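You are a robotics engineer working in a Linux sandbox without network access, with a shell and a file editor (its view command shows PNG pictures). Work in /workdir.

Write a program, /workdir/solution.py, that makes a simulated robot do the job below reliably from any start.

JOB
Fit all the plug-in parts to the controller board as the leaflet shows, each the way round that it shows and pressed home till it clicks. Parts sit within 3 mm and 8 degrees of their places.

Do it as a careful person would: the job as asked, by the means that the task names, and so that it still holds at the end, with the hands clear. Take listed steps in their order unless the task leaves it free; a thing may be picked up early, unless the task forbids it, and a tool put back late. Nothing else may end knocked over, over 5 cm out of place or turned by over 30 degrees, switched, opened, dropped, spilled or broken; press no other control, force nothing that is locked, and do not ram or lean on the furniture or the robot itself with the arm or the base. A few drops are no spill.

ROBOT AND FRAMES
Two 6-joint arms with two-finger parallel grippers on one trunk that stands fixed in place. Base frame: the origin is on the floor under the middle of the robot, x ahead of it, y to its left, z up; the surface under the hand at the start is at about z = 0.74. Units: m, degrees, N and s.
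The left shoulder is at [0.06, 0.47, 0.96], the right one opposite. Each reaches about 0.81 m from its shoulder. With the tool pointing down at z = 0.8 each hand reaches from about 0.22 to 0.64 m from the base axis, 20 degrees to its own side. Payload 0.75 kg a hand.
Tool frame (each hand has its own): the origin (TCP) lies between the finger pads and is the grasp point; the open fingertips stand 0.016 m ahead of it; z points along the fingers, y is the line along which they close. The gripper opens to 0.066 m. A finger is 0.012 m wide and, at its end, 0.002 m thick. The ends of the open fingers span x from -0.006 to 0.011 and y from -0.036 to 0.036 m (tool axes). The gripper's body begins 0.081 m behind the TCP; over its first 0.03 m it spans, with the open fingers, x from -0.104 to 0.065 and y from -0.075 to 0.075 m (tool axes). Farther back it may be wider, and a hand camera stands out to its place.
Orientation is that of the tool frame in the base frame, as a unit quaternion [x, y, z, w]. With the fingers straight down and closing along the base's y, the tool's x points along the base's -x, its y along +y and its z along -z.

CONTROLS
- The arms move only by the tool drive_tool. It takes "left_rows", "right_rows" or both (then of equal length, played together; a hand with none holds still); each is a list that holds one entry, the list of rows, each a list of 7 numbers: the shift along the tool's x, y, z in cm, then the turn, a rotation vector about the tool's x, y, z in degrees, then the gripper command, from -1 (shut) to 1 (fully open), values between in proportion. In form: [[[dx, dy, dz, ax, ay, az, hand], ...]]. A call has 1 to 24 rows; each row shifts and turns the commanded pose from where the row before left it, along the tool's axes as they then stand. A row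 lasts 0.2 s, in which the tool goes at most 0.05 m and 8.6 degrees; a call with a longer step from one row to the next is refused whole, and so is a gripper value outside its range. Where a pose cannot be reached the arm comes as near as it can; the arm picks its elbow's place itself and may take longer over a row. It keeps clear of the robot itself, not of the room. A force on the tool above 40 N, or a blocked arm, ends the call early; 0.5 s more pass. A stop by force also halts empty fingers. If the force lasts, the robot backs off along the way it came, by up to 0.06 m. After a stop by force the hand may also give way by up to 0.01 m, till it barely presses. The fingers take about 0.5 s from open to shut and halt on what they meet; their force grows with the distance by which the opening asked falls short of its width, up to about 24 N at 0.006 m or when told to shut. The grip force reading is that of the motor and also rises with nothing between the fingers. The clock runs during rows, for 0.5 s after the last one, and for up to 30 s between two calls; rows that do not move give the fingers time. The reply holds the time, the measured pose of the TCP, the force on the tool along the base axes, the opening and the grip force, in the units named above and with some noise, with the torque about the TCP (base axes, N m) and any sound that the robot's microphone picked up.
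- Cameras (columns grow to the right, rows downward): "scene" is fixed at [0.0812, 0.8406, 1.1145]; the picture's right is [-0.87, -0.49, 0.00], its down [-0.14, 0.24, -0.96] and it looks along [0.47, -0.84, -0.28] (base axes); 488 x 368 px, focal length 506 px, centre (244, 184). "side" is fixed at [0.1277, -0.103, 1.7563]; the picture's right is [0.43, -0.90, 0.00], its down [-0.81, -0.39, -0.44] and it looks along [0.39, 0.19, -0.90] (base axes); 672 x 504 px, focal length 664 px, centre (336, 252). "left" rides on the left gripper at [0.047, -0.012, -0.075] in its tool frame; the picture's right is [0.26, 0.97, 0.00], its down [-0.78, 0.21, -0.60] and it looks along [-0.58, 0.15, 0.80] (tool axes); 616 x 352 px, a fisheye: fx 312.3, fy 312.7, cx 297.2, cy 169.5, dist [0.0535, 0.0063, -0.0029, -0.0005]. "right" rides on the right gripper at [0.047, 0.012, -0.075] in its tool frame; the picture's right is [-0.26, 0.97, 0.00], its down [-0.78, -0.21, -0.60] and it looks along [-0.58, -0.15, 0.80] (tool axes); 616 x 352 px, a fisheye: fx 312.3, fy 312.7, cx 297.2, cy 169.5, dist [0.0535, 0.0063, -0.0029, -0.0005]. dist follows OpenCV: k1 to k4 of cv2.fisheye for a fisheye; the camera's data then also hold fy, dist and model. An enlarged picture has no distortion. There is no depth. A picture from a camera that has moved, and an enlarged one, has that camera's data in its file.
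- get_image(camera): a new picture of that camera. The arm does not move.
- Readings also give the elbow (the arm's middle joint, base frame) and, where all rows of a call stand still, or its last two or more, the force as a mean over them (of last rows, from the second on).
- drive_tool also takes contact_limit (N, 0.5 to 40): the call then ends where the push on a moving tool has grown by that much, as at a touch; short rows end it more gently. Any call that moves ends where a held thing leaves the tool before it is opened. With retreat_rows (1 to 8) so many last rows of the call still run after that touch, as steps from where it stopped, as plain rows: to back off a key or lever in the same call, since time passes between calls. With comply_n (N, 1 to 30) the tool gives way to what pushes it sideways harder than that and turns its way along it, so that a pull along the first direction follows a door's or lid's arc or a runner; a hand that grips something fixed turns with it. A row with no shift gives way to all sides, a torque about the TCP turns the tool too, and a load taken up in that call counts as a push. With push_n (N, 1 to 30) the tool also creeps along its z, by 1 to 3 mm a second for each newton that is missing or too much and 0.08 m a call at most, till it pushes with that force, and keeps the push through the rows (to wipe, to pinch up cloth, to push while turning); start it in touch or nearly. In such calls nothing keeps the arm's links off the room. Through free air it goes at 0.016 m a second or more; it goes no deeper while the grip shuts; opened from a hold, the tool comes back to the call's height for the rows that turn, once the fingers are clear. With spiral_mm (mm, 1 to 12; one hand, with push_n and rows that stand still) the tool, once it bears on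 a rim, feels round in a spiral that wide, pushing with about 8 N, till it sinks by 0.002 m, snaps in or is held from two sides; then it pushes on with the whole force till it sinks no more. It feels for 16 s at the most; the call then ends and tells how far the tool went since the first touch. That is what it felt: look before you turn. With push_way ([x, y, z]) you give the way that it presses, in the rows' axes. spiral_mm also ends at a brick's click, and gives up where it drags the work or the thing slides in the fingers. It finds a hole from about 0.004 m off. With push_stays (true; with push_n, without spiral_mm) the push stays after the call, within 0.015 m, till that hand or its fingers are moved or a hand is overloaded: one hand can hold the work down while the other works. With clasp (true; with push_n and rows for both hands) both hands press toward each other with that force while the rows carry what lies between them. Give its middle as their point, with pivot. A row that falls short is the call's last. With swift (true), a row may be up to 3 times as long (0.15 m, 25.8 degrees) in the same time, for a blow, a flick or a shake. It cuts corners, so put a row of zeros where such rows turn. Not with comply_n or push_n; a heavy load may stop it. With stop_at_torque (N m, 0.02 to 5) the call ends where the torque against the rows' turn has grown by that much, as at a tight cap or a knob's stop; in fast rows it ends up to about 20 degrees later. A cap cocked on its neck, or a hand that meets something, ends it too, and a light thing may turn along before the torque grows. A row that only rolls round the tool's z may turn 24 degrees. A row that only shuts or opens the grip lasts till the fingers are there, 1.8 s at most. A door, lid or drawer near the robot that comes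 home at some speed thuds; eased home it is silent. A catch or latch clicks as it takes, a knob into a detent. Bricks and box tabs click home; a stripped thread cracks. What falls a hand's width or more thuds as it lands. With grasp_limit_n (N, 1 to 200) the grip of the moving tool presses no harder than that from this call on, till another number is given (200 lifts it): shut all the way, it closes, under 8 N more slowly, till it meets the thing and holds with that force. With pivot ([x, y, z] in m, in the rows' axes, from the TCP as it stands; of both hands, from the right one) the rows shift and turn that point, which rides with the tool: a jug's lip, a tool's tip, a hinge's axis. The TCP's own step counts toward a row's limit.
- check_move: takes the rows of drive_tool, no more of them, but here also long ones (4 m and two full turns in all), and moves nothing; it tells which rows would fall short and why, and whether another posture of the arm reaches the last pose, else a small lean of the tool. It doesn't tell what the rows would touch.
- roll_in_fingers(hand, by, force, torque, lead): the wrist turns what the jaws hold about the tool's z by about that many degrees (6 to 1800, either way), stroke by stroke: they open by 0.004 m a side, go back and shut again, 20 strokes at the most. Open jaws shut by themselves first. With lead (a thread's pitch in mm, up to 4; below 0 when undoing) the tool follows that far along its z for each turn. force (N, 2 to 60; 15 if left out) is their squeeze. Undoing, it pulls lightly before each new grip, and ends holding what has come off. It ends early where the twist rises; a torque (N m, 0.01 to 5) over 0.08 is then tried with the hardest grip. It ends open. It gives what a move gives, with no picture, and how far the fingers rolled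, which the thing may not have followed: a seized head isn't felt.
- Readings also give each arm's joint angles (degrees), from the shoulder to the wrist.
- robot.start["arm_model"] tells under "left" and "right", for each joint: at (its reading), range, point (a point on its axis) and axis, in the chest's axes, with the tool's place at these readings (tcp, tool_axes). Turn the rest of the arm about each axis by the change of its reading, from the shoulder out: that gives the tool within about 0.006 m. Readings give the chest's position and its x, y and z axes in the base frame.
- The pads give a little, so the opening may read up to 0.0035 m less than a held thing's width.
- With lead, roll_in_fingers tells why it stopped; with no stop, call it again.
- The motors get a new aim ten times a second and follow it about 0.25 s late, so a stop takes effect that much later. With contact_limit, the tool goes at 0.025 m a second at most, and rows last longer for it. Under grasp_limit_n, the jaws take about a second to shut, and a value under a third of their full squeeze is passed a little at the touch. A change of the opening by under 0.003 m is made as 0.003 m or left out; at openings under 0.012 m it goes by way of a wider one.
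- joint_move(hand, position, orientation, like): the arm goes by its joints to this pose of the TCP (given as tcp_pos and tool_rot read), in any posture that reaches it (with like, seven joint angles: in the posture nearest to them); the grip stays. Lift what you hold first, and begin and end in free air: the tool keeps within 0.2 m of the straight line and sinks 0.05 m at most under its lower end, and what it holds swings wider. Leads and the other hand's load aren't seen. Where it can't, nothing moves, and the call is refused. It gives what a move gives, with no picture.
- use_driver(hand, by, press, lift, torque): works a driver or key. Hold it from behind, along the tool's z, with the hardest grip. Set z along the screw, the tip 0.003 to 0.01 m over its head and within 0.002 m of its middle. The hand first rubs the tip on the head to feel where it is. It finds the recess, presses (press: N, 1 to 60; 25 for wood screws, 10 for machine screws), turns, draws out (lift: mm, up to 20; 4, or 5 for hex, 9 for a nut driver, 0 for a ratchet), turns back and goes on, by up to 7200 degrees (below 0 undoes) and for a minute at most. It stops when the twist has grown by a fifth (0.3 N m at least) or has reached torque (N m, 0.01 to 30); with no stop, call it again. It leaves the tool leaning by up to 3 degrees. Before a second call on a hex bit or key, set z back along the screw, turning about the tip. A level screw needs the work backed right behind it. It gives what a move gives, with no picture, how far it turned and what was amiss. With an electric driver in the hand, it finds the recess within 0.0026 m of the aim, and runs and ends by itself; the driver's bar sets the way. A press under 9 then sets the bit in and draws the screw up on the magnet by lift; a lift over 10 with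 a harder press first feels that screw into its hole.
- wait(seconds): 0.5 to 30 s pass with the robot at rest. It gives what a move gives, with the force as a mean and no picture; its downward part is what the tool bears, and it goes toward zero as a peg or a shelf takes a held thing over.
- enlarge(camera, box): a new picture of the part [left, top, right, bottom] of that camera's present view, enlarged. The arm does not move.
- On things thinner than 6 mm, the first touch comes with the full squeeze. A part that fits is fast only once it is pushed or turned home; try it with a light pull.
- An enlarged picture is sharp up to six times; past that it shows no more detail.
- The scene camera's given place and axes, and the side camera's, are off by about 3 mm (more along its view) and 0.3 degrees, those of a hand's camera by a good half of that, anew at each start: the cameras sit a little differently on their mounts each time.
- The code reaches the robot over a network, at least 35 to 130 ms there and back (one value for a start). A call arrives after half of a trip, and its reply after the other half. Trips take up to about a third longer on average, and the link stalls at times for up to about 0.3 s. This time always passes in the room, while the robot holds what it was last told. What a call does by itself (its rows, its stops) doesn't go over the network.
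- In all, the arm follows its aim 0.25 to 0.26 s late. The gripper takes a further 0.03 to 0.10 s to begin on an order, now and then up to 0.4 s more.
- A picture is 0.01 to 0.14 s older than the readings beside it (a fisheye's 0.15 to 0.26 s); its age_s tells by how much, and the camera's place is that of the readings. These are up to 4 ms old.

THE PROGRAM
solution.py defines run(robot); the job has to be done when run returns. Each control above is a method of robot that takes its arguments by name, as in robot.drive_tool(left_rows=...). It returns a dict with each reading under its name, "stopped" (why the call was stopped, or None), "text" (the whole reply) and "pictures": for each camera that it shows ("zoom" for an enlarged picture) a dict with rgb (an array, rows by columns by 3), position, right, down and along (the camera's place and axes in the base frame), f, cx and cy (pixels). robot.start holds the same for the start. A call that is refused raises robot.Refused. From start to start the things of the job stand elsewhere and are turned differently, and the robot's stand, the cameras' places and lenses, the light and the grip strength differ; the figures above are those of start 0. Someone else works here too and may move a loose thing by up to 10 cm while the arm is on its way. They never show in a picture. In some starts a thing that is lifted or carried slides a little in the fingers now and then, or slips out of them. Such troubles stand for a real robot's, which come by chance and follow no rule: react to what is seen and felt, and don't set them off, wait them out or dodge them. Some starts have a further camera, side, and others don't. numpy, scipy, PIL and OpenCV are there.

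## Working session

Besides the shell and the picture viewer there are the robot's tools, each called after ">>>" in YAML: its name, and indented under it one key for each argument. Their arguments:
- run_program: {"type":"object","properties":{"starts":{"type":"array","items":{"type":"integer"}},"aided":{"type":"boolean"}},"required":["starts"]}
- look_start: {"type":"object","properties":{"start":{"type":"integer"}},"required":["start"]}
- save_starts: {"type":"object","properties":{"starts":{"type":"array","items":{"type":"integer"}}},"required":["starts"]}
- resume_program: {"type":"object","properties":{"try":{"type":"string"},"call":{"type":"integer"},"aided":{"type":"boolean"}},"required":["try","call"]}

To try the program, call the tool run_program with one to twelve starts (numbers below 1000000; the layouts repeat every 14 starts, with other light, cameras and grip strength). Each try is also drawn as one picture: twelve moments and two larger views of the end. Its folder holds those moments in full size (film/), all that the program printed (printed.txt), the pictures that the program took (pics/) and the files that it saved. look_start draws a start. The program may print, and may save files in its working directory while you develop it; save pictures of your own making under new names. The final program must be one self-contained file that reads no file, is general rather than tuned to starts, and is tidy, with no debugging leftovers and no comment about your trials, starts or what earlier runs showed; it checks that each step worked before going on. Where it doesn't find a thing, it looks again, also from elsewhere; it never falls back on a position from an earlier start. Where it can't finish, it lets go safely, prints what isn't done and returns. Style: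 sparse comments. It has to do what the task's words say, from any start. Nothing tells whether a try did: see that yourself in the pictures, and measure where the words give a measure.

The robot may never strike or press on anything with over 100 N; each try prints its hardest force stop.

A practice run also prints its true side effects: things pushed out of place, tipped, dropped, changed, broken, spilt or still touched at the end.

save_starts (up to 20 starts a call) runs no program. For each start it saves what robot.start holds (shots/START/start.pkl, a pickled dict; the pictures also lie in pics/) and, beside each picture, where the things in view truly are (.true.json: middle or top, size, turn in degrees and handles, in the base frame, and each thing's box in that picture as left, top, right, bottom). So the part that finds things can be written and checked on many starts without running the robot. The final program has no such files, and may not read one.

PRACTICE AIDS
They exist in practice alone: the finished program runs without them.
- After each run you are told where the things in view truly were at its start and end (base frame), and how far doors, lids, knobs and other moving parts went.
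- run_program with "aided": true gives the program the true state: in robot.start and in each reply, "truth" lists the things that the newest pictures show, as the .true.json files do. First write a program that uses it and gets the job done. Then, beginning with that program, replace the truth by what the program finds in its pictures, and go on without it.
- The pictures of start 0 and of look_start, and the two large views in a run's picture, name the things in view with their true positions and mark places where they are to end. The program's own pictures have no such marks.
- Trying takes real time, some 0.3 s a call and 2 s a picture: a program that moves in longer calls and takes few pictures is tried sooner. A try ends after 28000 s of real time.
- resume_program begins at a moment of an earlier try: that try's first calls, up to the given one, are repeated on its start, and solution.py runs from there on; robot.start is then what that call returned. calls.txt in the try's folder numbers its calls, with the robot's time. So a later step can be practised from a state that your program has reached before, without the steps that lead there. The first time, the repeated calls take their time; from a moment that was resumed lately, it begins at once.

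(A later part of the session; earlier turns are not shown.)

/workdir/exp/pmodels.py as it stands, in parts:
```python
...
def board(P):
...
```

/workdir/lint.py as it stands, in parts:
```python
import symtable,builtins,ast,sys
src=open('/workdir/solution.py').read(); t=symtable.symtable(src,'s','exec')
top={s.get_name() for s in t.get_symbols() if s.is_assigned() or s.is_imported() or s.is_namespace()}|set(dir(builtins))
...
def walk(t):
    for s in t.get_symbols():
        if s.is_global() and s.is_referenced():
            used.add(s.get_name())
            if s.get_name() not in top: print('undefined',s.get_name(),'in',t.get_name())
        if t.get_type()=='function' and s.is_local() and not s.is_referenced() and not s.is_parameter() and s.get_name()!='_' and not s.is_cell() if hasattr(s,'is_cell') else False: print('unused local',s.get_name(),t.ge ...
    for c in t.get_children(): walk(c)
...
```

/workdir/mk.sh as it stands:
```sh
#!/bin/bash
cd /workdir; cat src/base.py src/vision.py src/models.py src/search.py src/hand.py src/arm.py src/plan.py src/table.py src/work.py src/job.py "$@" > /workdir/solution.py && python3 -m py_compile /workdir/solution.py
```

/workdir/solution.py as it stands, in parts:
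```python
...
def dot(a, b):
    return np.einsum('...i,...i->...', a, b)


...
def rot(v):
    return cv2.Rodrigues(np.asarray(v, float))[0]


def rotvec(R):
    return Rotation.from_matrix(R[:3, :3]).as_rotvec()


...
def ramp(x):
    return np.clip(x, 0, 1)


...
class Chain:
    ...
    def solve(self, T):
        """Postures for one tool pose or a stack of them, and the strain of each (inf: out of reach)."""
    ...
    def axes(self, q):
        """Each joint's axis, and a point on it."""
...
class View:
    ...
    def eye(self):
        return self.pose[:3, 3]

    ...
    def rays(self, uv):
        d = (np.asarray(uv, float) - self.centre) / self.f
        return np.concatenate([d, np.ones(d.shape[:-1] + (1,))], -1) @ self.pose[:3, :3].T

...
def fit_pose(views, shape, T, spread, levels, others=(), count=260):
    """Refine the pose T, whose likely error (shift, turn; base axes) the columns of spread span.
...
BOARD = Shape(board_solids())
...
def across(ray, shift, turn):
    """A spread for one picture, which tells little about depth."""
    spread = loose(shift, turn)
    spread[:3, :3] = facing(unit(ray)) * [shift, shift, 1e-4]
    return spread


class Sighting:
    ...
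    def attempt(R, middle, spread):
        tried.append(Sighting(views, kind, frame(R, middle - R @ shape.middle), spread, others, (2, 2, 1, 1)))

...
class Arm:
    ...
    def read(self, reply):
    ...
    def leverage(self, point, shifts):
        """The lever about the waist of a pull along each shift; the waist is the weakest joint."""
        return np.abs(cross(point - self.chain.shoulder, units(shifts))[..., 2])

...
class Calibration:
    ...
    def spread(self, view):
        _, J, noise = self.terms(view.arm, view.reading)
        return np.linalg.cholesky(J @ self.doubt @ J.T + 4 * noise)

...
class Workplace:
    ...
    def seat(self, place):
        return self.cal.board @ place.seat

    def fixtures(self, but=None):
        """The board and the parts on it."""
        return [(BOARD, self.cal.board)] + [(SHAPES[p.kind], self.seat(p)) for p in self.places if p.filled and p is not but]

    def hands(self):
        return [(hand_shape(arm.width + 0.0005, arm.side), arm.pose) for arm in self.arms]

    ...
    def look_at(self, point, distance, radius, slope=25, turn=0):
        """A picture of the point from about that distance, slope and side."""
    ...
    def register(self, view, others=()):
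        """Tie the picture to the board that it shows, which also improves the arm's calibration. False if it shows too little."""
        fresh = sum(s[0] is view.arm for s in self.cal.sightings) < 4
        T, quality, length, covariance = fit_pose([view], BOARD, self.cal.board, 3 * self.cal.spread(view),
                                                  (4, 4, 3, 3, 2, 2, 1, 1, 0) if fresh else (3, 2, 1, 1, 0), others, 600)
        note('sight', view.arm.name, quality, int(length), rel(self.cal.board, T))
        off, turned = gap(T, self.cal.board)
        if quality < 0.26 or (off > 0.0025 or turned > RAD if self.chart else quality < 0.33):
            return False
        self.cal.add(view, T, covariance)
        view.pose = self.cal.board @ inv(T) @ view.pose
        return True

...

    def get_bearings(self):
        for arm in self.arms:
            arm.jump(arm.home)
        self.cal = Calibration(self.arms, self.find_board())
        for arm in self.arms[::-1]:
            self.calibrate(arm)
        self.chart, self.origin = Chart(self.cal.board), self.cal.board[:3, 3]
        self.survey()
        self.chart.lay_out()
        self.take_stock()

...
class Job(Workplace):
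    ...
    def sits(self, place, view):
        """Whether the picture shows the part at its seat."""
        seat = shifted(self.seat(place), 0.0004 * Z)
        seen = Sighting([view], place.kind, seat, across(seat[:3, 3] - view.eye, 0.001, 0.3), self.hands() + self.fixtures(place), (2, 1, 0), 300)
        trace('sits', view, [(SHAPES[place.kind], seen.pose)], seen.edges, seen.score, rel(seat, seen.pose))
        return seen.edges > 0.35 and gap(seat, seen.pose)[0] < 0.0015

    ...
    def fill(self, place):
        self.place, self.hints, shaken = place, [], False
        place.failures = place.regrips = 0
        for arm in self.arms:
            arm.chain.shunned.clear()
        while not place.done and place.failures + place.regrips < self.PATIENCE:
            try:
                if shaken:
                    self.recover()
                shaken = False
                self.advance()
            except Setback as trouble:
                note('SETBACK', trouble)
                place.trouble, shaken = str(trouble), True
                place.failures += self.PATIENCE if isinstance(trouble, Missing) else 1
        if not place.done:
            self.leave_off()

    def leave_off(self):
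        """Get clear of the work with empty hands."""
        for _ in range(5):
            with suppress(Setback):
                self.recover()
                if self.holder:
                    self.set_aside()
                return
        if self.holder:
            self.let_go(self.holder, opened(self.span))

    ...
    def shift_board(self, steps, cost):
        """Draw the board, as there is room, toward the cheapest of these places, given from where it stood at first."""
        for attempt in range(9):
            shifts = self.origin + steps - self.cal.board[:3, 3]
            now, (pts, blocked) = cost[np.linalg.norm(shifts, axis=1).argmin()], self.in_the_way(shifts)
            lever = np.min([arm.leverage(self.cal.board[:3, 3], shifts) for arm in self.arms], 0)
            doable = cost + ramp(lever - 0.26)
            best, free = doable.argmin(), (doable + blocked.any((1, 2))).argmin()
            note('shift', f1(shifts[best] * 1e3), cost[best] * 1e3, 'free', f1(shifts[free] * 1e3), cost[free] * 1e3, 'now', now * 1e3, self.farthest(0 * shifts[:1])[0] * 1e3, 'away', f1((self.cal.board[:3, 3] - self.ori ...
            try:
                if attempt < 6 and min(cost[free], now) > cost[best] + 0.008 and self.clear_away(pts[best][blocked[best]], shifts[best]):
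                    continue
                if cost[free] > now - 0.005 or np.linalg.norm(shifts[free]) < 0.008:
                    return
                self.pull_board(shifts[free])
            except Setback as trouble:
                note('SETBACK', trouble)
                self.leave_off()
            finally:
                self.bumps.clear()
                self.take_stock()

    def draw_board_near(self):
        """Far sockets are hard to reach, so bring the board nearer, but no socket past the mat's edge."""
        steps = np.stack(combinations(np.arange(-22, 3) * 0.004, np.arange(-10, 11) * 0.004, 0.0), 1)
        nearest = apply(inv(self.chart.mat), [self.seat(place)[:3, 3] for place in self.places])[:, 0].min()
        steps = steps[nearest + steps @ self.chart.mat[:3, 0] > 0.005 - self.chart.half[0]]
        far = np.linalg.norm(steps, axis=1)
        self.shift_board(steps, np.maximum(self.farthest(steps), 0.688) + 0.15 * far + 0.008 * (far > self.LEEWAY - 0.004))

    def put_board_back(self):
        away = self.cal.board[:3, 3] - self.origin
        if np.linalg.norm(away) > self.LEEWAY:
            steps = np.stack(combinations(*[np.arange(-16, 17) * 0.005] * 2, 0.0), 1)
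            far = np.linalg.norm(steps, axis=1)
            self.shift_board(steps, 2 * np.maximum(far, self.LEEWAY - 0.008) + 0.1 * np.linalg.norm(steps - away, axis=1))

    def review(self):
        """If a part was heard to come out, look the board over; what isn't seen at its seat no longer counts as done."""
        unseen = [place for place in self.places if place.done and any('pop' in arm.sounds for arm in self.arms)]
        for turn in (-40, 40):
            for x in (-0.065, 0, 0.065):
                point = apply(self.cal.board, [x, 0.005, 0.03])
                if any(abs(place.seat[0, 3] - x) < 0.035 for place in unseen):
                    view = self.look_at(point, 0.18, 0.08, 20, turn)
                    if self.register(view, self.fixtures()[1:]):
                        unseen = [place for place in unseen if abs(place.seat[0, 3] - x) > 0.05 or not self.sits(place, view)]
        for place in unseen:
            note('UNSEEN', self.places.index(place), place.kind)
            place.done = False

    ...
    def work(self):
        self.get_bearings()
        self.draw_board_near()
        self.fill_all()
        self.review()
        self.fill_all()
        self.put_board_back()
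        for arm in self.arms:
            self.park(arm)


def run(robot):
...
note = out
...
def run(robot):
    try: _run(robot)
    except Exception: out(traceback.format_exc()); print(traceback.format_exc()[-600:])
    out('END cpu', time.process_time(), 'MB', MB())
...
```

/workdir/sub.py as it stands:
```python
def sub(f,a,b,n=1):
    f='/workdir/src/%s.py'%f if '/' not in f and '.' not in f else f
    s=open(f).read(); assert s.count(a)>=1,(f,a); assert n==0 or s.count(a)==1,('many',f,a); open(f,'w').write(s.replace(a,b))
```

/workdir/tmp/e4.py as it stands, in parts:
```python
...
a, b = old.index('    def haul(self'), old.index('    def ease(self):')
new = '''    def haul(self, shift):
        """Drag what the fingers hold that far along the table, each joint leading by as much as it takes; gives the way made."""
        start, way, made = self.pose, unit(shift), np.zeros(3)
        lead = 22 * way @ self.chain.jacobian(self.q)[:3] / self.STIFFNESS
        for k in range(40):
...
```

```bash
cd /workdir && cat src/models.py src/table.py
```

```text
# ---------------------------------------------------------------- the parts and the board (mm)

def pin_rows(n, length):
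    solids = []
    for x in (9.5, -9.5):
        solids.append(box(x, 0, 6, 3.35, length, 9.5, 'black', 0.2, 0.7))
        solids += [box(x, (k - (n - 1) / 2) * 2.54, 0, 0.8, 0.8, 6, 'gold', 0, 0.25) for k in range(n)]
    return solids


def crosswise(solids):
    return [((a[1], a[0], a[2]), (b[1], b[0], b[2]), *rest) for a, b, *rest in solids]


def driver_solids(paint):
    return [box(0, 0, 9.5, 23, 30, 11.1, paint, 0.25), box(0, -2.05, 11.1, 8.9, 13.9, 13.6, 'black', 0.25),
            disc(0, 11.05, 11.1, 5.3, 14.6, 'white', 0.25)] + pin_rows(11, 27.8)


DRIVER_PAINTS = ('red', 'purple', 'blue', 'yellow')
SOLIDS = {paint + ' driver': driver_solids(paint) for paint in DRIVER_PAINTS}
SOLIDS.update({
    'heat sink': [box(0, 0, 1.8, 14, 14, 4.8, 'metal', 0.15)] + [box(x, 0, 0, 2, 14, 1.8, 'metal', 0.15) for x in (6, -6)] +
                 [box(k * 3.18, 0, 4.8, 1.28, 14, 16.7, 'metal', 0.15) for k in range(-2, 3)],
    'processor': [box(0, 0, 9.5, 51, 23, 11.1, 'teal', 0.25), box(2.95, 0, 11.1, 9.85, 9.8, 12.3, 'black', 0.25),
                  box(-22.55, 0, 11.1, 7.4, 7.8, 14.5, 'metal', 0.4), box(16, 0, 11.1, 4.1, 4.1, 13.1, 'white', 0.25)] +
                 crosswise(pin_rows(19, 48.4)),
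    'regulator': [box(0, 0, 9.5, 23, 25, 11.1, 'white', 0.25), box(0, -3.7, 11.1, 10.6, 11, 17.4, 'black', 1.2),
                  disc(0, 7.65, 11.1, 6.6, 18.5, 'metal', 0.5)] + pin_rows(9, 22.7),
    'relay': [box(0, 0, 7, 22, 16, 29, 'orange', 0.9)] + [box(x, 0, 0, 0.8, 9.4, 7, 'metal', 0.1, 0.6) for x in (7.5, -7.5)],
    'plug': [box(0, 0, 7, 22, 12, 21, 'green', 0.8), box(0, 0, 0, 19.6, 7.5, 7.8, 'green', 0.8)] +
            [box((k - 1.5) * 5.08, y, 11.1, 3, 0.04, 15.1, 'black') for k in range(4) for y in (6.02, -6.02)] +
            [disc((k - 1.5) * 5.08, 0, 21, 3.4, 21.04, 'metal') for k in range(4)],
    'knob': [disc(0, 0, 0, 18, 15.8, 'black', 0.5), disc(0, 0, -0.04, 6.4, 0, 'hole', 0, 2)],
    'stand': [box(0, 0, 0, 30, 16, 9, 'pink', 0.3), box(0, 0, 9, 16, 2.1, 9.04, 'black')],
})
SOLIDS.update({paint + ' fuse': [box(0, 0, 7, 19, 5, 19.2, paint, 0.7)] +
               [box(x, 0, 0, 5.6, 0.7, 7, 'metal', 0.1, 0.6) for x in (4.6, -4.6)] for paint in ('red', 'blue')})
PCB = 21.6


def board_solids():
    def patch(x, y, sx, sy, paint, layer=1):
        return [box(x, y, PCB, sx, sy, PCB + 0.02 * layer, paint)]

    def socket(x, y, sx, sy, top, slot, paint='black', inside='black', weight=2):
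        return [box(x, y, PCB, sx, sy, top, paint, 0.2), box(x, y, top, *slot, top + 0.04, inside, 0, weight)]

    solids = [box(0, 0, 0, 230, 155, 11.2, 'slate', 0.8, 0.3), box(0, 0, PCB - 1.6, 210, 135, PCB, 'pcb', 0.2)]
    for k, paint in enumerate(DRIVER_PAINTS):
        x = -80 + 40 * k
        solids += patch(x, 6, 29.2, 35.3, paint) + [disc(x, 17.26, PCB, 6.2, PCB + 0.04, 'white')]
        solids += socket(x, 53, 23.2, 11.3, 31.5, (20, 7.9), 'green', 'pcb', 1)
        for s in (9.5, -9.5):
            solids += socket(x + s, 6, 4.16, 29.5, 30.05, (1.4, 26.7))
    solids += patch(-66, -43, 58.1, 29.1, 'teal') + patch(-98.5, -43, 6.2, 9.3, 'white')
    solids += patch(-2, -43, 29.3, 30.4, 'white') + patch(-2, -47, 11, 11, 'black', 2) + [disc(-2, -35.5, PCB, 6.5, PCB + 0.04, 'grey')]
    for s in (1, -1):
        solids += socket(-66, -43 + s * 9.5, 49.85, 4.16, 30.05, (46.9, 1.4))
        solids += socket(-2 + s * 9.5, -43, 4.16, 24.4, 30.05, (1.4, 21.7))
        solids += socket(84 + s * 7.5, -43, 9.4, 17.4, 32.5, (1.6, 9.5))
    for y, paint in ((50, 'red'), (10, 'blue')):
        solids += patch(84, y, 30.2, 16.3, paint) + socket(84, y, 21, 7.4, 31.5, (14.7, 1.4))
    return solids + [box(42, -43, PCB, 13.9, 13.9, 28.6, 'metal', 0.4), disc(42, -43, 28.6, 6, 40.6, 'metal', 0.6)]


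SHAPES = {kind: Shape(solids) for kind, solids in SOLIDS.items()}
BOARD = Shape(board_solids())
BOARD_ROOM = Solid([box(0, 0, 0, 236, 161, 13, 'slate'), box(0, 0, 0, 214, 139, 24, 'pcb'), box(0, 0, 0, 200, 126, 55, 'pcb')])
MAT_TOP, TABLE = 0.752, 0.74


class Place:
    """Where a part goes: its pose on the board (mm), how deep it goes in, and the point to press it home by."""

    def __init__(self, kind, x, y, z, depth, top, turns=(0,), under=None):
        self.kind, self.depth, self.top, self.under = kind, depth / 1000, np.array(top) / 1000, under
        self.seat, self.turns = frame(None, np.array([x, y, z]) / 1000), frame(rz(np.array(turns) * RAD))
        self.play = np.array([0.00048, 0.0011 if under else 0.00048])
        self.filled = self.clicked = self.done = False
        self.failures, self.regrips, self.pokes, self.trouble = 0, 0, 0, 'not begun'

    def nearest(self, pose, like):
        """Of the poses that look the same as this one, the nearest to the other."""
        if self.kind == 'knob':
            R = pose[:3, :3].T @ like[:3, :3]
            return pose @ frame(rz(np.arctan2(R[1, 0] - R[0, 1], R[0, 0] + R[1, 1])))
        return min(pose @ self.turns, key=lambda T: gap(T, like)[1])


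def leaflet_places():
    """The places in the leaflet's order."""
    either = (0, 180)
    drivers = [Place(paint + ' driver', -80 + 40 * k, 6, 24.05, 6, (0, -0.5, 13.6)) for k, paint in enumerate(DRIVER_PAINTS)]
    return [*drivers,
            *(Place('heat sink', -80 + 40 * k, 3.95, 35.85, 1.8, (0, 0, 16.7), either, drivers[k]) for k in range(4)),
            Place('processor', -66, -43, 24.05, 6, (1.5, 0, 12.3)),
            Place('regulator', -2, -43, 24.05, 6, (0, -2, 17.4)),
            *(Place(paint + ' fuse', 84, y, 24.5, 7, (0, 0, 19.2), either) for paint, y in (('red', 50), ('blue', 10))),
            Place('relay', 84, -43, 25.5, 7, (0, 0, 29), either),
            *(Place('plug', -80 + 40 * k, 53, 24.5, 7, (0, 0, 21), either) for k in range(4)),
            Place('knob', 42, -43, 28.4, 12.2, (0, 0, 15.8), range(0, 360, 20))]


# ---------------------------------------------------------------- what lies on the table

def plan_view(view, middle, cells, pitch, z):
    """The picture as if seen from above: grid points, their colours and which of them are seen."""
    steps = np.arange(-cells, cells) * pitch
    pts = np.stack(np.meshgrid(middle[0] + steps, middle[1] + steps, [z], indexing='ij'), -1)[:, :, 0]
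    uv = view.project(pts)
    level = int(np.clip(np.log2(view.f * pitch / np.linalg.norm(view.eye - middle)), 0, 3))
    return pts, view.sample(uv, level), view.inside(uv)


def board_guesses(view, middle):
    """Poses of the board whose colours, seen from above, match the picture best."""
    pitch, weights = 0.003, np.array([1, 1, 0.2], np.float32)
    pts, rgb, seen = plan_view(view, middle, 120, pitch, MAT_TOP + PCB / 1000)
    mat = PAINT_TINT[PAINT_NAMES.index('mat')]
    picture = np.where(seen[..., None], tint(rgb), mat) * weights
    x, y = combinations(*[np.arange(-46, 47) * pitch] * 2)
    depth = BOARD.hits(100 * Z, np.stack([x, y, 0 * x - 100], 1))
    model = (np.where(np.isfinite(depth.min(1))[:, None], PAINT_TINT[BOARD.paint[depth.argmin(1)]], mat) * weights).reshape(93, 93, 3)
    found = []
    for yaw in range(0, 360, 4):
        turned = cv2.warpAffine(model, cv2.getRotationMatrix2D((46, 46), yaw, 1), (93, 93), borderMode=cv2.BORDER_REPLICATE)
        _, score, _, (j, i) = cv2.minMaxLoc(cv2.matchTemplate(picture, turned, cv2.TM_CCOEFF_NORMED))
        found.append((score, frame(rz(yaw * RAD), [*pts[i + 46, j + 46, :2], MAT_TOP])))
    best = max(found, key=lambda f: f[0])[1]
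    return best, best @ frame(rz(np.pi))


def square(n):
    return np.ones((n, n), np.uint8)


def patches(mask):
    """The connected patches of a mask, as arrays of cells."""
    _, labels, stats, _ = cv2.connectedComponentsWithStats(mask.astype(np.uint8))
    return [np.argwhere(labels[i:i + h, j:j + w] == k) + [i, j] for k, (j, i, w, h, _) in enumerate(stats) if k]


def peaks(signs, least):
    cells = np.argwhere((signs == cv2.dilate(signs, square(17))) & (signs > least))
    return cells[np.argsort(-signs[tuple(cells.T)])]


def strays(view, kind, things):
    """Points over the board, the first of the things, whose colour suits that kind of part better than what should be there."""
    board = things[0][1]
    pts, rgb, seen = plan_view(view, apply(board, BOARD.middle), 100, 0.0014, MAT_TOP + 0.03)
    depth, paint = np.full(seen.shape, np.inf), np.full(seen.shape, PAINT_NAMES.index('mat'))
    for shape, T in things:
        hits = np.array([shape.hits(apply(inv(T), view.eye), rays) for rays in (pts - view.eye) @ T[:3, :3]])
        paint, depth = np.where(hits.min(2) < depth, shape.paint[hits.argmin(2)], paint), np.minimum(hits.min(2), depth)
    tints = tint(rgb)
    known = np.max([cv2.dilate(np.uint8(paint == p), square(3)) * likeness(tints, p) for p in np.unique(paint)], 0)
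    like = np.max([likeness(tints, p) for p in set(SHAPES[kind].paint[:None if kind in GREY_PARTS else 1])], 0)
    near = cv2.dilate(np.uint8(np.isfinite(depth)), square(31))
    signs = cv2.GaussianBlur(np.float32(near * seen * ramp(4 * (like - known))), (0, 0), 3)
    return [(signs[i, j], pts[i, j]) for i, j in peaks(signs, 0.2)]


GREY_PARTS = {'heat sink': (1, -0.3), 'regulator': (0.8, 0.9), 'knob': (-0.1, 1)}


class Chart:
    """The table from above, mm by mm, put together from the hands' pictures."""
    HUES = np.array([PAINT_NAMES.index(p) for p in (*DRIVER_PAINTS, 'teal', 'orange', 'green', 'pink', 'metal', 'wood', 'mat')])
    BLACK, GREY, PINK, WOOD, MAT, BARE = (PAINT_NAMES.index(p) for p in ('black', 'metal', 'pink', 'wood', 'mat', 'table'))

    def __init__(self, board):
        self.board = board
        self.tints = np.zeros((*Heights.CELLS, 3), np.float16)
        self.rough, self.merit = np.zeros((*Heights.CELLS, 2), np.float16), np.zeros(Heights.CELLS, np.float16)

    @staticmethod
    def points(cells):
        return np.concatenate([cells / 1000 + Heights.ORIGIN, np.full((len(cells), 1), MAT_TOP)], 1)

    def add(self, view, point, reach, anew=False):
        """Chart a picture where it has the best view so far or, anew, wherever it has a fair one."""
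        n = int(reach * 1000)
        i, j = np.clip(Heights.cells(point), n, Heights.CELLS - n)
        pts, rgb, seen = plan_view(view, self.points(np.array([[i, j]]))[0], n, 0.001, MAT_TOP)
        way = view.eye - pts
        seen &= ~BOARD_ROOM.hides(apply(inv(self.board), view.eye), apply(inv(self.board), pts.reshape(-1, 3))).reshape(seen.shape)
        tints = tint(rgb)
        steep = np.minimum(np.abs(np.stack(np.gradient(tints[..., 2]), -1)), 0.2)
        rough = cv2.blur(steep * cv2.erode(seen.astype(np.uint8), square(5))[..., None], (5, 5))
        merit = seen * way[..., 2] ** 2 / dot(way, way) ** 1.25
        window = np.s_[i - n:i + n, j - n:j + n]
        use = seen & (units(way)[..., 2] > 0.55) if anew else merit > self.merit[window]
        for layer, values in ((self.tints, tints), (self.rough, rough), (self.merit, merit)):
            layer[window][use] = values[use]

    @staticmethod
    def shadow(seen):
        """The cells that a sighted part covers in its last picture."""
        hull, view = apply(seen.pose, SHAPES[seen.kind].hull), seen.views[-1]
        pts = view.ground(view.project(np.concatenate([hull + 0.004 * way for way in (X, Y, -X, -Y)])), MAT_TOP)
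        return cv2.fillConvexPoly(np.zeros(Heights.CELLS, np.uint8), cv2.convexHull(np.stack(Heights.cells(pts)[::-1], 1)), 1) > 0

    def ground_at(self, point):
        return min(self.ground[Heights.cells(point)], MAT_TOP)

    def hue_off(self, paint):
        return np.hypot(*np.moveaxis(self.tints[..., :2] - PAINT_TINT[paint, :2], -1, 0))

    def lay_out(self):
        """Find the mat, and the leaflet that leans behind it."""
        plain = cv2.morphologyEx(((self.hue_off(self.MAT) < 0.06) & (self.merit > 0)).astype(np.uint8), cv2.MORPH_OPEN, square(15))
        cells = [p for p in patches(plain) if len(p) > 8000]
        if not cells:
            raise Setback('the mat was not found')
        centre, size, angle = cv2.minAreaRect(np.concatenate(cells))
        quarter = round(angle / 90)
        self.mat = frame(rz((angle - 90 * quarter) * RAD), self.points(np.array([centre]))[0])
        self.half = np.roll(size, quarter) / 2000 + 0.004
        self.slab = Solid([box(0, 0, -12, *(self.half * 2000), -1, 'mat')])
        x, y = self.half[0] + np.arange(8, 100) / 1000, np.arange(-360, 360) / 1000
        strip = Heights.cells(apply(self.mat, np.stack(combinations(x, y, 0.0), 1)).reshape(len(x), -1, 3))
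        light = np.float32(self.tints[strip][..., 2])
        row = np.median((light[4:] - light[:-4])[:, 210:-210], axis=1).argmax()
        printed = np.float32(self.rough[strip][row:row + 45].max(2) > 0.025).mean(0)
        starts = y[:-429]
        start = starts[np.argmax(np.convolve(np.minimum(printed, 0.12), np.ones(430) / 430, 'valid') - 2 * (starts + 0.215) ** 2)]
        self.leaflet = x[row] + 0.006, min(start, -0.215) - 0.01, max(start, -0.215) + 0.44
        i, j = np.indices(Heights.CELLS, np.float32) / 1000
        x, y = (np.float32(k[0]) * i + np.float32(k[1]) * j + np.float32(k @ [*Heights.ORIGIN, 0, 1]) for k in inv(self.mat)[:2])
        self.beyond = np.maximum(np.abs(x) - self.half[0], np.abs(y) - self.half[1]).astype(np.float16)
        behind = x - self.leaflet[0]
        wide = np.maximum(self.leaflet[1] - y, y - self.leaflet[2])
        self.ground = np.where(self.beyond < 0, MAT_TOP, TABLE + np.clip(1.9 * behind, 0, 0.27) * (wide < 0)).astype(np.float32)
        self.open = ((behind < -0.009) | (wide > 0.2 * behind)) & (np.abs(x + 0.025) < 0.315) & (np.abs(y) < 0.53)
        self.ends = np.abs(y) - self.half[1] > np.abs(x) - self.half[0]
        self.label = (np.abs(x + self.half[0] - 0.016) < 0.014) & (np.abs(y) < 0.086)

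    def sort_out(self):
        """Tell what stands out from the ground: cloths, and small things by their paints."""
        on_mat, rim = self.beyond < -0.007, np.abs(self.beyond - 0.001) < 0.008
        light, tinted = self.tints[..., 2], self.hue_off(self.BARE)
        rough = np.where(rim, np.where(self.ends, self.rough[..., 0], self.rough[..., 1]) > 0.026,
                         np.hypot(self.rough[..., 0], self.rough[..., 1]) > 0.052)
        self.cloth = np.zeros(Heights.CELLS, np.uint8)
        for cells in patches(cv2.morphologyEx(np.uint8(self.open & (self.beyond > 0.004) & (tinted > 0.2)), cv2.MORPH_OPEN, square(5))):
            self.cloth[tuple(cells.T)] = len(cells) > 2200
        self.cloth = cv2.morphologyEx(self.cloth, cv2.MORPH_CLOSE, square(21))
        odd = np.where(on_mat, self.hue_off(self.MAT) > 0.1, tinted > 0.12) | rough | (light < 4.2)
        odd &= self.open & (self.merit > 0) & (cv2.dilate(self.cloth, square(9)) == 0)
        full, pale = (self.tints[odd][:, None, :2] - share * PAINT_TINT[self.HUES, :2] for share in (1, 0.6))
        away = np.minimum(dot(full, full), dot(pale, pale) + 0.012 + rim[odd, None])
        paint = self.HUES[(away + np.outer(~rim[odd], self.HUES == self.WOOD)).argmin(1)]
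        dark = light[odd] < 4.45
        grey = np.isin(paint, (self.GREY, self.WOOD, self.MAT))
        paint[grey] = np.where(((rim > rough) | self.label)[odd] & ~dark, self.BARE, np.where(dark, self.BLACK, self.GREY))[grey]
        self.paint = np.full(Heights.CELLS, self.BARE, np.uint8)
        self.paint[odd] = paint
        self.paint[cv2.morphologyEx(np.uint8(self.paint != self.BARE), cv2.MORPH_OPEN, square(3)) == 0] = self.BARE

    def things(self):
        """Where anything lies."""
        return self.on_ground(peaks(cv2.GaussianBlur(np.float32(self.paint != self.BARE), (0, 0), 7), 0.3))

    def on_ground(self, cells):
        points = self.points(cells)
        points[:, 2] = np.minimum(self.ground[tuple(cells.T)], MAT_TOP) + 0.007
        return list(points)

    def spots(self, kind):
        """Where a part of that kind may lie, with the strength of the signs, best first."""
        weights = np.zeros(len(PAINTS), np.float32)
        if kind in GREY_PARTS:
            weights[self.HUES] = -1.2
            weights[[self.GREY, self.BLACK]] = GREY_PARTS[kind]
        else:
            far = PAINT_TINT[self.HUES[:7], :2] - PAINT_TINT[SHAPES[kind].paint[0], :2]
            weights[self.HUES[:7]] = np.exp(-dot(far, far) / 0.28 ** 2)
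            weights[self.BLACK] = -0.5 if 'fuse' in kind else 0.2
        signs = cv2.GaussianBlur(weights[self.paint], (0, 0), 300 * min(SHAPES[kind].size.max(), 0.03))
        cells = peaks(signs, 0.04)
        return list(zip(signs[tuple(cells.T)], self.on_ground(cells)))

    def heights(self, daring=0, without=False):
        """Ground, cloths and loose things; these as big as they may be (0), as they likely are (1), or as they surely are (2)."""
        things = np.uint8((self.paint != self.BARE) > without) | (self.paint == self.PINK)
        things = cv2.morphologyEx(cv2.morphologyEx(things, cv2.MORPH_CLOSE, square(3)), cv2.MORPH_OPEN, square(7))
        dome = np.minimum(0.0015 * cv2.distanceTransform(self.cloth, cv2.DIST_L2, 3), 0.08)
        return Heights(self.ground + dome + cv2.erode(things, square((3, 5, 9)[daring])) * np.float32((0.02, 0.0095, 0.005)[daring]))
```

```bash
cd /workdir && cat src/search.py src/plan.py | cut -c1-220 | head -330
```

```text
# ---------------------------------------------------------------- finding a part's pose from scratch

def facing(d):
    """Camera axes that look along d."""
    right = unit(np.cross(d, Z if abs(d[2]) < 0.9 else X))
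    return np.stack([right, np.cross(d, right), d], 1)


def paint_odds(tints, paint):
    ground = np.max([likeness(tints, PAINT_NAMES.index(n)) for n in ('mat', 'table', 'wood')], 0)
    like = likeness(tints, paint)
    return like / (like + 0.7 * ground + 0.1)


def body_points(shape, eye, pitch):
    """Seen surface points with their paints, and points of a ring around the silhouette."""
    R = facing(unit(shape.middle - eye))
    n = int((np.linalg.norm(shape.size) * 0.55 + 0.003) / pitch)
    grid = np.stack(np.meshgrid(np.arange(-n, n + 1), np.arange(-n, n + 1)), -1) * pitch
    pts = (shape.middle + grid @ R[:, :2].T).reshape(-1, 3)
    depth = shape.hits(eye, pts - eye)
    first, hit = depth.argmin(1), np.isfinite(depth.min(1))
    mask = hit.reshape(grid.shape[:2]).astype(np.uint8)
    away = cv2.distanceTransform(1 - mask, cv2.DIST_L2, 3).ravel() * pitch
    ring = (away > 0.0013) & (away < 0.0013 + 1.3 * pitch)
    return eye + (pts[hit] - eye) * depth.min(1)[hit, None], shape.paint[first[hit]], pts[ring]


class Finder:
    """Outlines of a shape from all sides, to be tried against a picture."""
    SIDES, TURNS, SCALE, SIZE, RANGE = 260, 30, 1500, 144, 0.13

    def __init__(self, shape):
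        self.shape = shape
        self.paints = sorted(set(shape.paint))
        self.main = shape.paint[0]
        rng = np.random.default_rng(0)
        index, axes = [], []
        for i in range(self.SIDES):
            h = 1 - (2 * i + 1) / self.SIDES
            R = facing(np.array([np.sqrt(1 - h * h) * np.cos(i * 2.39996), np.sqrt(1 - h * h) * np.sin(i * 2.39996), h]))
            eye = shape.middle - self.RANGE * R[:, 2]

            def flat(p):
                c = (p - eye) @ R
                return (c[:, 0] + 1j * c[:, 1]) / c[:, 2] * self.RANGE * self.SCALE

            o = shape.outline(eye, 0.0012)
            pick = self.choose(o['weight'], 72)
            edge = flat(o['pts'][pick])
            run = flat(o['pts'][pick] + 1e-4 * units(shape.e1 - shape.e0)[o['e'][pick]]) - edge
            body, paint, ring = body_points(shape, eye, 0.0013)
            pick = rng.permutation(len(body))[np.arange(44) % len(body)]
            ring = ring[self.choose(np.ones(len(ring)), 24)]
            spots = np.concatenate([edge, flat(body[pick]), flat(ring)])
            for k in range(self.TURNS):
                a = 2 * np.pi * k / self.TURNS
                layer = np.concatenate([np.round((np.angle(run) + a + np.pi / 2) / np.pi * 8) % 8,
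                                        8 + np.searchsorted(self.paints, paint[pick]), np.full(24, 8 + len(self.paints))])
                z = spots * np.exp(1j * a) + (1 + 1j) * self.SIZE / 2
                index.append(((layer * self.SIZE + np.round(z.imag)) * self.SIZE + np.round(z.real)).astype(np.int32))
                axes.append(rz(a) @ R.T)
        self.index, self.axes = np.array(index), np.array(axes, np.float32)
        self.nearest = KDTree(self.axes.reshape(-1, 9))

    @staticmethod
    def choose(weights, n):
        total = np.cumsum(weights)
        return np.searchsorted(total, (np.arange(n) + 0.5) / n * total[-1])

    def guesses(self, view, point, axes):
        """The score and the middle of a part near the point, for each of these orientations."""
        eye = view.eye
        R = facing(unit(point - eye))
        grid = (np.stack(np.meshgrid(np.arange(self.SIZE), np.arange(self.SIZE)), -1) - self.SIZE / 2) / self.SCALE
        uv = view.project(point + grid @ R[:, :2].T)
        level = int(np.clip(np.log2(view.f / np.linalg.norm(point - eye) / self.SCALE), 0, 3))
        rgb = view.sample(uv, level)
        seen = view.inside(uv)
        gx, gy = cv2.Sobel(rgb, -1, 1, 0) / 4, cv2.Sobel(rgb, -1, 0, 1) / 4
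        xx, xy, yy = dot(gx, gx), dot(gx, gy), dot(gy, gy)
        jump = (xx + yy) / (rgb.mean(2) + 50) ** 2
        jump, angle = seen * jump / (jump + 0.15 ** 2), 0.5 * np.arctan2(2 * xy, xx - yy)
        layers = [cv2.GaussianBlur(cv2.dilate((jump * np.cos(angle - k * np.pi / 8) ** 8).astype(np.float32),
                                              np.ones((3, 3))), (0, 0), 0.8) for k in range(8)]
        tints = tint(rgb)
        layers += [np.where(seen, paint_odds(tints, p), 0.4) for p in self.paints]
        layers.append(1 - layers[8 + self.paints.index(self.main)])
        flat = (np.clip(layers, 0, 1) * 255).astype(np.uint8).ravel()
        moves = np.array([(x, y) for x in range(-12, 13, 2) for y in range(-12, 13, 2) if x * x + y * y <= 150])
        table = np.stack([np.roll(flat, -(y * self.SIZE + x)) for x, y in moves], 1)
        score = np.concatenate([table[self.index[k:k + 500]].sum(1, dtype=np.uint16) for k in range(0, len(self.index), 500)])
        score = score[self.nearest.query((R.T @ axes).reshape(-1, 9))[1]]
        return score.max(1) / 255 / self.index.shape[1], point + moves[score.argmax(1)] / self.SCALE @ R[:, :2].T


finder_of = lru_cache(2)(lambda kind: Finder(SHAPES[kind]))


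def colour_match(view, shape, T, others):
    """How well the paints of the shape at T agree with the picture, inside and around it, and over what area (mm2)."""
    body, paint, ring = body_points(shape, apply(inv(T), view.eye), 0.001)
    body, ring = apply(T, body), apply(T, ring)
    uv, around = view.project(body), view.project(ring)
    ok, free = view.inside(uv) & in_sight(view.eye, body, others), view.inside(around) & in_sight(view.eye, ring, others)
    if ok.sum() < 10 or free.sum() < 5:
        return 0.0, 1
    inner = np.maximum(paint_odds(tint(view.sample(uv[ok][None], 1)[0]), paint[ok]), 0.45 * (paint[ok] == METAL)).mean()
    leak = paint_odds(tint(view.sample(around[free][None], 1)[0]), shape.paint[0]).mean()
    return inner - 0.6 * leak, ok.sum()


LEVEL = np.diag([.004, .004, .0005, .3 * RAD, .3 * RAD, 12 * RAD])


def across(ray, shift, turn):
    """A spread for one picture, which tells little about depth."""
    spread = loose(shift, turn)
    spread[:3, :3] = facing(unit(ray)) * [shift, shift, 1e-4]
    return spread


class Sighting:
    """A part's pose as some pictures show it; score tells how well it fits, evidence how much of them it explains."""

    def __init__(self, views, kind, T, spread, others=(), levels=(3, 2, 2, 1, 1), count=160):
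        self.views, self.kind, self.others, self.spread = views, kind, others, spread
        self.pose, self.edges, length, _ = fit_pose(views, SHAPES[kind], T, spread, levels, others, count)
        colours, areas = np.transpose([colour_match(view, SHAPES[kind], self.pose, others) for view in views])
        self.score = self.edges + 0.5 * np.average(colours, weights=areas)
        self.evidence = (self.edges - 0.2) * length + 0.15 * (colours - 0.35) @ areas
        self.evidence += 0.12 * abs(self.evidence) * (spread is LEVEL)

    @property
    def middle(self):
        return apply(self.pose, SHAPES[self.kind].middle)

    def refined(self):
        return Sighting(self.views, self.kind, self.pose, self.spread, self.others, (1, 1, 0), 400)

    def unless(self, rival, margin):
        return rival if rival.evidence > self.evidence + margin else self

    def or_turned(self, margin=0.0):
        """This sighting, or the part another way round if that explains more."""
        shape = SHAPES[self.kind]
        turns = [R for R in Rotation.create_group('O').as_matrix() if np.abs(np.log(np.abs(R) @ shape.bulk / shape.bulk)).max() < 0.29]
        tried = [Sighting(self.views, self.kind, self.pose @ frame(R, shape.centre - R @ shape.centre), self.spread, self.others, (2, 2, 1))
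                 for R in turns if np.trace(R) < 2.9]
        return self.unless(best_of(tried, 2), margin)


def best_of(sightings, n):
    return max((s.refined() for s in sorted(sightings, key=lambda s: -s.evidence)[:n]), key=lambda s: s.evidence)


def unlike(axes, ranking, n):
    """The n best orientations that differ clearly from each other, a half turn aside."""
    used = []
    while len(used) < n:
        used.append(ranking.argmax())
        alike = (axes * axes[used[-1]]).sum(1)
        ranking = np.where(np.abs(alike[:, 0] + alike[:, 1]) + alike[:, 2] > 1 + 2 * np.cos(22 * RAD), -1, ranking)
    return used


def locate(views, kind, point, floor, others=()):
    """The best pose of any for a part that lies near the point, level on a floor of that height or any other way."""
    shape, finder = SHAPES[kind], finder_of(kind)
    eyes = np.array([view.eye for view in views])
    axes = facing(unit(point - eyes[0])) @ finder.axes
    scores, middles = map(np.array, zip(*(finder.guesses(view, point, axes) for view in views)))
    rays, tried = units(middles - eyes[:, None]), []

    def attempt(R, middle, spread):
        tried.append(Sighting(views, kind, frame(R, middle - R @ shape.middle), spread, others, (2, 2, 1, 1)))

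    level, upright = np.abs(axes[:, 2]).max(1) > np.cos(11 * RAD), axes[:, 2, 2] > 0.5
    for i in unlike(axes, scores.sum(0) * (level & upright), 2) + unlike(axes, scores.sum(0) * (level & ~upright), 4):
        k = np.abs(axes[i, 2]).argmax()
        R = rot(rotvec(axes[i]))
        R = rot(cross(R[:, k] * np.sign(R[2, k]), Z)) @ R
        spots = eyes + rays[:, i] * ((floor + ((shape.middle - shape.hull) @ R[2]).max() - eyes[:, 2]) / rays[:, i, 2])[:, None]
        for spot in spots if np.ptp(spots, axis=0).max() > 0.003 else [spots.mean(0)]:
            attempt(R, spot, LEVEL)
    for i in unlike(axes, scores.sum(0), 4):
        across = np.eye(3) - rays[:, i, :, None] * rays[:, i, None]
        attempt(rot(rotvec(axes[i])), np.linalg.solve(across.sum(0) + 1e-3 * np.eye(3), dot(across, eyes[:, None]).sum(0) + 1e-3 * point),
                loose(0.004, 12))
    return best_of(tried, 4).or_turned()


# ---------------------------------------------------------------- room for the hand

class Heights:
    """How high things stand over each mm of the table."""
    ORIGIN, CELLS = np.array([0.08, -0.7]), np.array([920, 1450])
    TRUNK_FRONT, TRUNK_TOP = 0.195, 0.92

    def __init__(self, z):
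        self.z = z + np.zeros(self.CELLS, np.float32)
        self.z[:self.cells(self.TRUNK_FRONT * X)[0]] = self.TRUNK_TOP
        self.grown = {0: self.z}

    @classmethod
    def cells(cls, pts):
        c = np.clip((pts[..., :2] - cls.ORIGIN) * 1000 + 0.5, 0, cls.CELLS - 1).astype(np.int32)
        return c[..., 0], c[..., 1]

    def add_block(self, outline, top):
        i, j = self.cells(outline)
        patch = self.z[i.min():i.max() + 1, j.min():j.max() + 1]
        mask = cv2.fillConvexPoly(np.zeros(patch.shape, np.uint8), cv2.convexHull(np.stack([j - j.min(), i - i.min()], 1)), 1)
        np.maximum(patch, mask * np.float32(top), out=patch)

    def add_shape(self, shape, T):
        for i in np.flatnonzero(np.sort(shape.hi - shape.lo)[:, 0] > 5e-4):
            pts = apply(T, shape.corners(i))
            self.add_block(pts, pts[:, 2].max())

    def at(self, pts, margin=0):
        if margin not in self.grown:
            self.grown[margin] = cv2.dilate(self.z, np.ones((2 * margin + 1,) * 2, np.uint8))
        return self.grown[margin][self.cells(pts)]

    def room(self, pts, margin=0):
        return (pts[..., 2] - self.at(pts, margin)).min(-1)

    def squeeze(self, tools, width, side):
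        """A cost for how tight each tool pose is (inf: it touches)."""
        fingers, body = apply(tools, finger_points(width)), apply(tools, body_points_of(side))
        near, wide = self.room(fingers), self.room(body, 4)
        cost = 0.5 * ramp(1 - near / 0.002) + 0.6 * ramp(-self.room(fingers, 2) / 0.002) + 0.2 * ramp(-self.room(fingers, 4) / 0.002)
        cost += 1.2 * ramp(1 - self.room(body, 8) / 0.012)
        return np.where((near > 0.0003) & (wide > 0.002), cost, np.inf)


# ---------------------------------------------------------------- grasps

class Pinch:
    """One way to pinch a block (mm): along the x of a frame, by spots (y) and heights (z). A shaky one gives way under a push."""

    def __init__(self, base, width, spots, heights, cost, shaky=0.0):
        self.axes, self.width, self.cost, self.shaky, spots = base[:3, :3], width / 1000, cost, shaky, np.array(spots) / 1000
        along, z = combinations(spots, np.linspace(*heights, int(np.ptp(heights)) // 2 + 2) / 1000)
        self.touched = [apply(base, np.stack([0 * z, side * along, z], 1)) for side in (1, -1)]
        aside = (0,) if spots.max() < 0.009 else np.array([0, -1, 1]) * (spots.max() - 0.006)
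        flip, lean, depth, aside = combinations((0, np.pi), np.arange(0, 360, 4) * RAD, np.arange(-6, 8, 1.5) / 1000, aside)
        tools = base @ frame(rz(-np.pi / 2), Z * np.mean(heights) / 1000) @ frame(ry(np.pi - lean) @ rz(flip), np.outer(aside, X)) @ \
            frame(None, np.outer(depth, Z) - TIP)
        bite = self.bite(tools)
        self.fullest = bite.max()
        good = bite > 0.12 * self.fullest
        self.tools, self.likeness = tools[good], np.stack([flip, lean // (15 * RAD), aside, depth // 0.004], 1)[good]

    def bite(self, tools):
        """How much of what is to be touched lies well on the pads, for tool poses in the part's axes."""
        shares = []
        for touched in self.touched:
            pts = apply(inv(tools), touched)
            x0, x1, _, _ = section(pts[..., 2])
            depth = TIP[2] - pts[..., 2]
            edge = np.min([depth, pts[..., 0] - x0, x1 - pts[..., 0]], 0)
            shares.append((ramp(edge / 0.003 + 0.15) * ramp((0.017 - depth) / 0.01)).mean(-1))
        return np.minimum(*shares)

    def weakness(self, tools):
        off_centre = np.abs(apply(tools, TIP - 0.003 * Z) @ self.axes[:, 1])
        return self.cost + 2.5 * ramp(1 - self.bite(tools) / (0.7 * self.fullest)) ** 2 + 1.5 * ramp((off_centre - 0.002) / 0.015)


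def spots_on(length):
    return np.linspace(-length / 2, length / 2, int(length) // 2 + 1)


def pinches(sx, sy, heights, top, edge_cost, edge_shake):
    """By two faces, by two opposite upright edges and, unless the block is flat, by top and foot."""
    found = [Pinch(frame(rz(a)), w, spots_on(n) if edge_cost else [0], heights, 1.0 * (n < 6), 4.0 * (n < 6))
             for a, w, n in ((0, sx, sy), (np.pi / 2, sy, sx))]
    half, slant = np.hypot(sx, sy) / 2 - 0.25, np.arctan2(sy, sx)
    for skew in np.array([0, -9, 9, -18, 18]) * RAD:
        if edge_cost and half * abs(np.sin(skew)) < 4.2 and 12 * RAD < slant + skew < 78 * RAD:
            found += [Pinch(frame(rz(s * (slant + skew))), 2 * half * np.cos(skew), [-s * half * np.sin(skew)], heights,
                            edge_cost + 12 * skew ** 2, edge_shake) for s in (1, -1)]
    if top:
        found.append(Pinch(frame(np.stack([Z, X, Y], 1), Z * top / 2000), top, spots_on(min(sx, 17)), (-0.35 * sy, 0.35 * sy), 2.5))
    return found


BLOCKS = {'driver': (23, 30, (9.5, 11.1), 0, 2.0, 0), 'processor': (51.7, 23, (9.5, 11.1), 0, 2.5, 0),
          'regulator': (23, 25, (9.5, 11.1), 0, 2.0, 0), 'heat sink': (14, 14, (3, 16.7), 16.7, 1.2, 1.0),
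          'relay': (22, 16, (8, 28), 29, 1.2, 1.0), 'plug': (22, 12, (8, 20), 21, 1.2, 0.5),
          'fuse': (19, 5, (7.7, 18.5), 19.2, 2.0, 4.0), 'knob': (18, 18, (1, 15), 15.8, 0, 0)}


def family(kind):
    return kind if kind in BLOCKS else kind.split()[-1]


class Grasps:
    """All the tool poses, in a part's axes, that hold it."""

    def __init__(self, kind):
        self.pinches = pinches(*BLOCKS[kind])
        self.tools = np.concatenate([p.tools for p in self.pinches])
        self.cost = np.concatenate([p.weakness(p.tools) for p in self.pinches])
        way = np.concatenate([[k] * len(p.tools) for k, p in enumerate(self.pinches)])
        self.width, self.shaky = np.array([(p.width, p.shaky) for p in self.pinches])[way].T
        self.group = np.unique(np.c_[way, np.concatenate([p.likeness for p in self.pinches])], axis=0, return_inverse=True)[1].ravel()

    def pinch_of(self, tool):
        return max(self.pinches, key=lambda p: abs(tool[:3, 1] @ p.axes[:, 0]))

    def shakiness(self, tool):
        pinch = self.pinch_of(tool)
        return pinch.shaky + pinch.weakness(tool[None])[0] - pinch.cost

    def cheapest(self, cost, n):
        """The n cheapest grasps that are unlike each other."""
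        order = np.argsort(cost)[:np.isfinite(cost).sum()]
        return order[np.sort(np.unique(self.group[order], return_index=True)[1])[:n]]


grasps_of = lru_cache(1)(Grasps)


def endwise(held):
    return abs(held[1, 2]) > 0.7
```

```bash
cd /workdir && python3 -c "import pyflakes" ; python3 --version; grep -h "END cpu\|WALL" runs/042_*/out.txt | cut -c1-200; free -m; nproc
```

```text
Python 3.13.15
2507.2 END cpu 295.67 MB 299
2507.2 WALL 5521 {'joint_move': (2, 3), 'drive_tool': (925, 4399), 'wait': (236, 520), 'enlarge': (236, 278)}
2752.5 END cpu 294.74 MB 304
2752.5 WALL 6933 {'joint_move': (5, 6), 'drive_tool': (999, 5666), 'wait': (279, 661), 'enlarge': (279, 288)}
2498.0 END cpu 280.43 MB 293
2498.0 WALL 4762 {'joint_move': (2, 4), 'drive_tool': (894, 3773), 'wait': (231, 415), 'enlarge': (231, 270)}
2474.4 END cpu 275.74 MB 302
2474.4 WALL 5010 {'joint_move': (2, 3), 'drive_tool': (893, 4055), 'wait': (245, 404), 'enlarge': (245, 249)}
2704.5 END cpu 282.50 MB 292
2704.5 WALL 4256 {'joint_move': (3, 4), 'drive_tool': (995, 3339), 'wait': (250, 343), 'enlarge': (250, 268)}
2379.8 END cpu 253.76 MB 293
2379.8 WALL 5171 {'joint_move': (3, 4), 'drive_tool': (858, 4160), 'wait': (226, 485), 'enlarge': (226, 251)}
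2438.1 END cpu 280.79 MB 303
2438.1 WALL 4590 {'joint_move': (2, 3), 'drive_tool': (886, 3598), 'wait': (243, 406), 'enlarge': (243, 273)}
2566.8 END cpu 286.25 MB 305
2566.8 WALL 4909 {'joint_move': (3, 3), 'drive_tool': (920, 3838), 'wait': (248, 454), 'enlarge': (248, 296)}
2577.4 END cpu 333.99 MB 288
2577.4 WALL 4358 {'joint_move': (2, 3), 'drive_tool': (903, 3337), 'wait': (249, 374), 'enlarge': (249, 277)}
2554.2 END cpu 271.74 MB 292
2554.2 WALL 5022 {'joint_move': (2, 3), 'drive_tool': (919, 3996), 'wait': (258, 441), 'enlarge': (258, 288)}
               total        used        free      shared  buff/cache   available
Mem:            3984         351        3656          13         201        3633
Swap:              0           0           0
2Traceback (most recent call last):
  File "<string>", line 1, in <module>
    import pyflakes
ModuleNotFoundError: No module named 'pyflakes'
```

```bash
cd /workdir && cp -r src tmp/src_v9b && cat > /tmp/e.py <<'EOF'
from sub import sub
sub('search', """        across = np.eye(3) - rays[:, i, :, None] * rays[:, i, None]
        attempt(rot(rotvec(axes[i])), np.linalg.solve(across.sum(0) + 1e-3 * np.eye(3), dot(across, eyes[:, None]).sum(0) + 1e-3 * point),
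""", """        aside = np.eye(3) - rays[:, i, :, None] * rays[:, i, None]
        attempt(rot(rotvec(axes[i])), np.linalg.solve(aside.sum(0) + 1e-3 * np.eye(3), dot(aside, eyes[:, None]).sum(0) + 1e-3 * point),
""")
sub('job', """            lever = np.min([arm.leverage(self.cal.board[:3, 3], shifts) for arm in self.arms], 0)
            doable = cost + ramp(lever - 0.26)
""", """            leverage = np.min([arm.leverage(self.cal.board[:3, 3], shifts) for arm in self.arms], 0)
            doable = cost + ramp(leverage - 0.26)
""")
sub('job', """            self.shift_board(steps, 2 * np.maximum(far, self.LEEWAY - 0.008) + 0.1 * np.linalg.norm(steps - away, axis=1))
""", """            self.shift_board(steps, 2 * np.maximum(far, self.LEEWAY - 0.008) + 0.1 * np.linalg.norm(steps - away, axis=1))
        if np.linalg.norm(self.cal.board[:3, 3] - self.origin) > self.LEEWAY + 0.004:
            print('Not done: the board is not back where it stood')
""")
sub('job', """                    view = self.look_at(point, 0.18, 0.08, 20, turn)
                    if self.register(view, self.fixtures()[1:]):
                        unseen = [place for place in unseen if abs(place.seat[0, 3] - x) > 0.05 or not self.sits(place, view)]
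""", """                    with suppress(Setback):
                        view = self.look_at(point, 0.18, 0.08, 20, turn)
                        if self.register(view, self.fixtures()[1:]):
                            unseen = [place for place in unseen if abs(place.seat[0, 3] - x) > 0.05 or not self.sits(place, view)]
""")
sub('job', """        self.get_bearings()
        self.draw_board_near()
""", """        try:
            self.get_bearings()
        except Setback:
            self.get_bearings()
        self.draw_board_near()
""")
sub('work', """    def get_bearings(self):
        for arm in self.arms:
""", """    def get_bearings(self):
        self.chart = None
        for arm in self.arms:
""")
sub('work', "T, quality, length, covariance = fit_pose([view], BOARD, self.cal.board, 3 * self.cal.spread(view),\n                                                  (4", "T, quality, _, covariance = fit_pose([view], BOARD, self.cal.board, 3 * self.cal.spread(view),\n                                             (4")
sub('work', "note('sight', view.arm.name, quality, int(length), rel", "note('sight', view.arm.name, quality, rel")
EOF
PYTHONPATH=. python3 /tmp/e.py
cat > final.py <<'EOF'
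import ast, re, subprocess, py_compile
subprocess.run(['./mk.sh'], check=True)
src = open('solution.py').read()
lines = src.split('\n')
def is_log(n):
    if isinstance(n, ast.IfExp): n = n.body
    return isinstance(n, ast.Call) and isinstance(n.func, ast.Name) and n.func.id in ('note', 'trace')
drop = set()
for n in ast.walk(ast.parse(src)):
    if isinstance(n, ast.Expr) and is_log(n.value): drop |= set(range(n.lineno - 1, n.end_lineno))
out = '\n'.join(l for i, l in enumerate(lines) if i not in drop)
out = re.sub(r'except Setback as trouble:\n(\s+)self\.leave_off\(\)', r'except Setback:\n\1self.leave_off()', out)
out = '"""Fits the plug-in parts to the controller board in the leaflet\'s order, guided by the cameras on the hands."""\n' + out
open('solution.py', 'w').write(out)
py_compile.compile('solution.py', doraise=True)
tree = ast.parse(out)
for f in ast.walk(tree):
    if isinstance(f, ast.FunctionDef):
        stored = {n.id for n in ast.walk(f) if isinstance(n, ast.Name) and isinstance(n.ctx, ast.Store)} | {h.name for h in ast.walk(f) if isinstance(h, ast.ExceptHandler) and h.name}
        loaded = {n.id for n in ast.walk(f) if isinstance(n, ast.Name) and isinstance(n.ctx, ast.Load)}
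        args = {a.arg for a in f.args.args} - {'self', 'cls'}
        if (stored | args) - loaded - {'_'}: print('unused in', f.name, (stored | args) - loaded - {'_'})
print(len(drop), 'lines dropped;', out.count('\n'), 'lines; longest', max(map(len, out.split('\n'))))
EOF
python3 final.py && python3 lint.py; grep -n "print\|open(\|import " solution.py
```

```text
38 lines dropped; 2586 lines; longest 148
unused: [] [] []
2:from contextlib import suppress
3:from functools import cache, cached_property, lru_cache, partial
4:from itertools import pairwise
6:import cv2
7:import numpy as np
8:from scipy.spatial import KDTree
9:from scipy.spatial.transform import Rotation
288:        """Ends, the normals of both faces, the rounding and the kind (0 corner, 1 print, 2 flank of a cylinder)."""
1642:        printed = np.float32(self.rough[strip][row:row + 45].max(2) > 0.025).mean(0)
1644:        start = starts[np.argmax(np.convolve(np.minimum(printed, 0.12), np.ones(430) / 430, 'valid') - 2 * (starts + 0.215) ** 2)]
2543:            print('Not done: the board is not back where it stood')
2583:        print('Stopped:', trouble)
2586:            print('Not done: %s (%s)' % (place.kind, place.trouble))
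```

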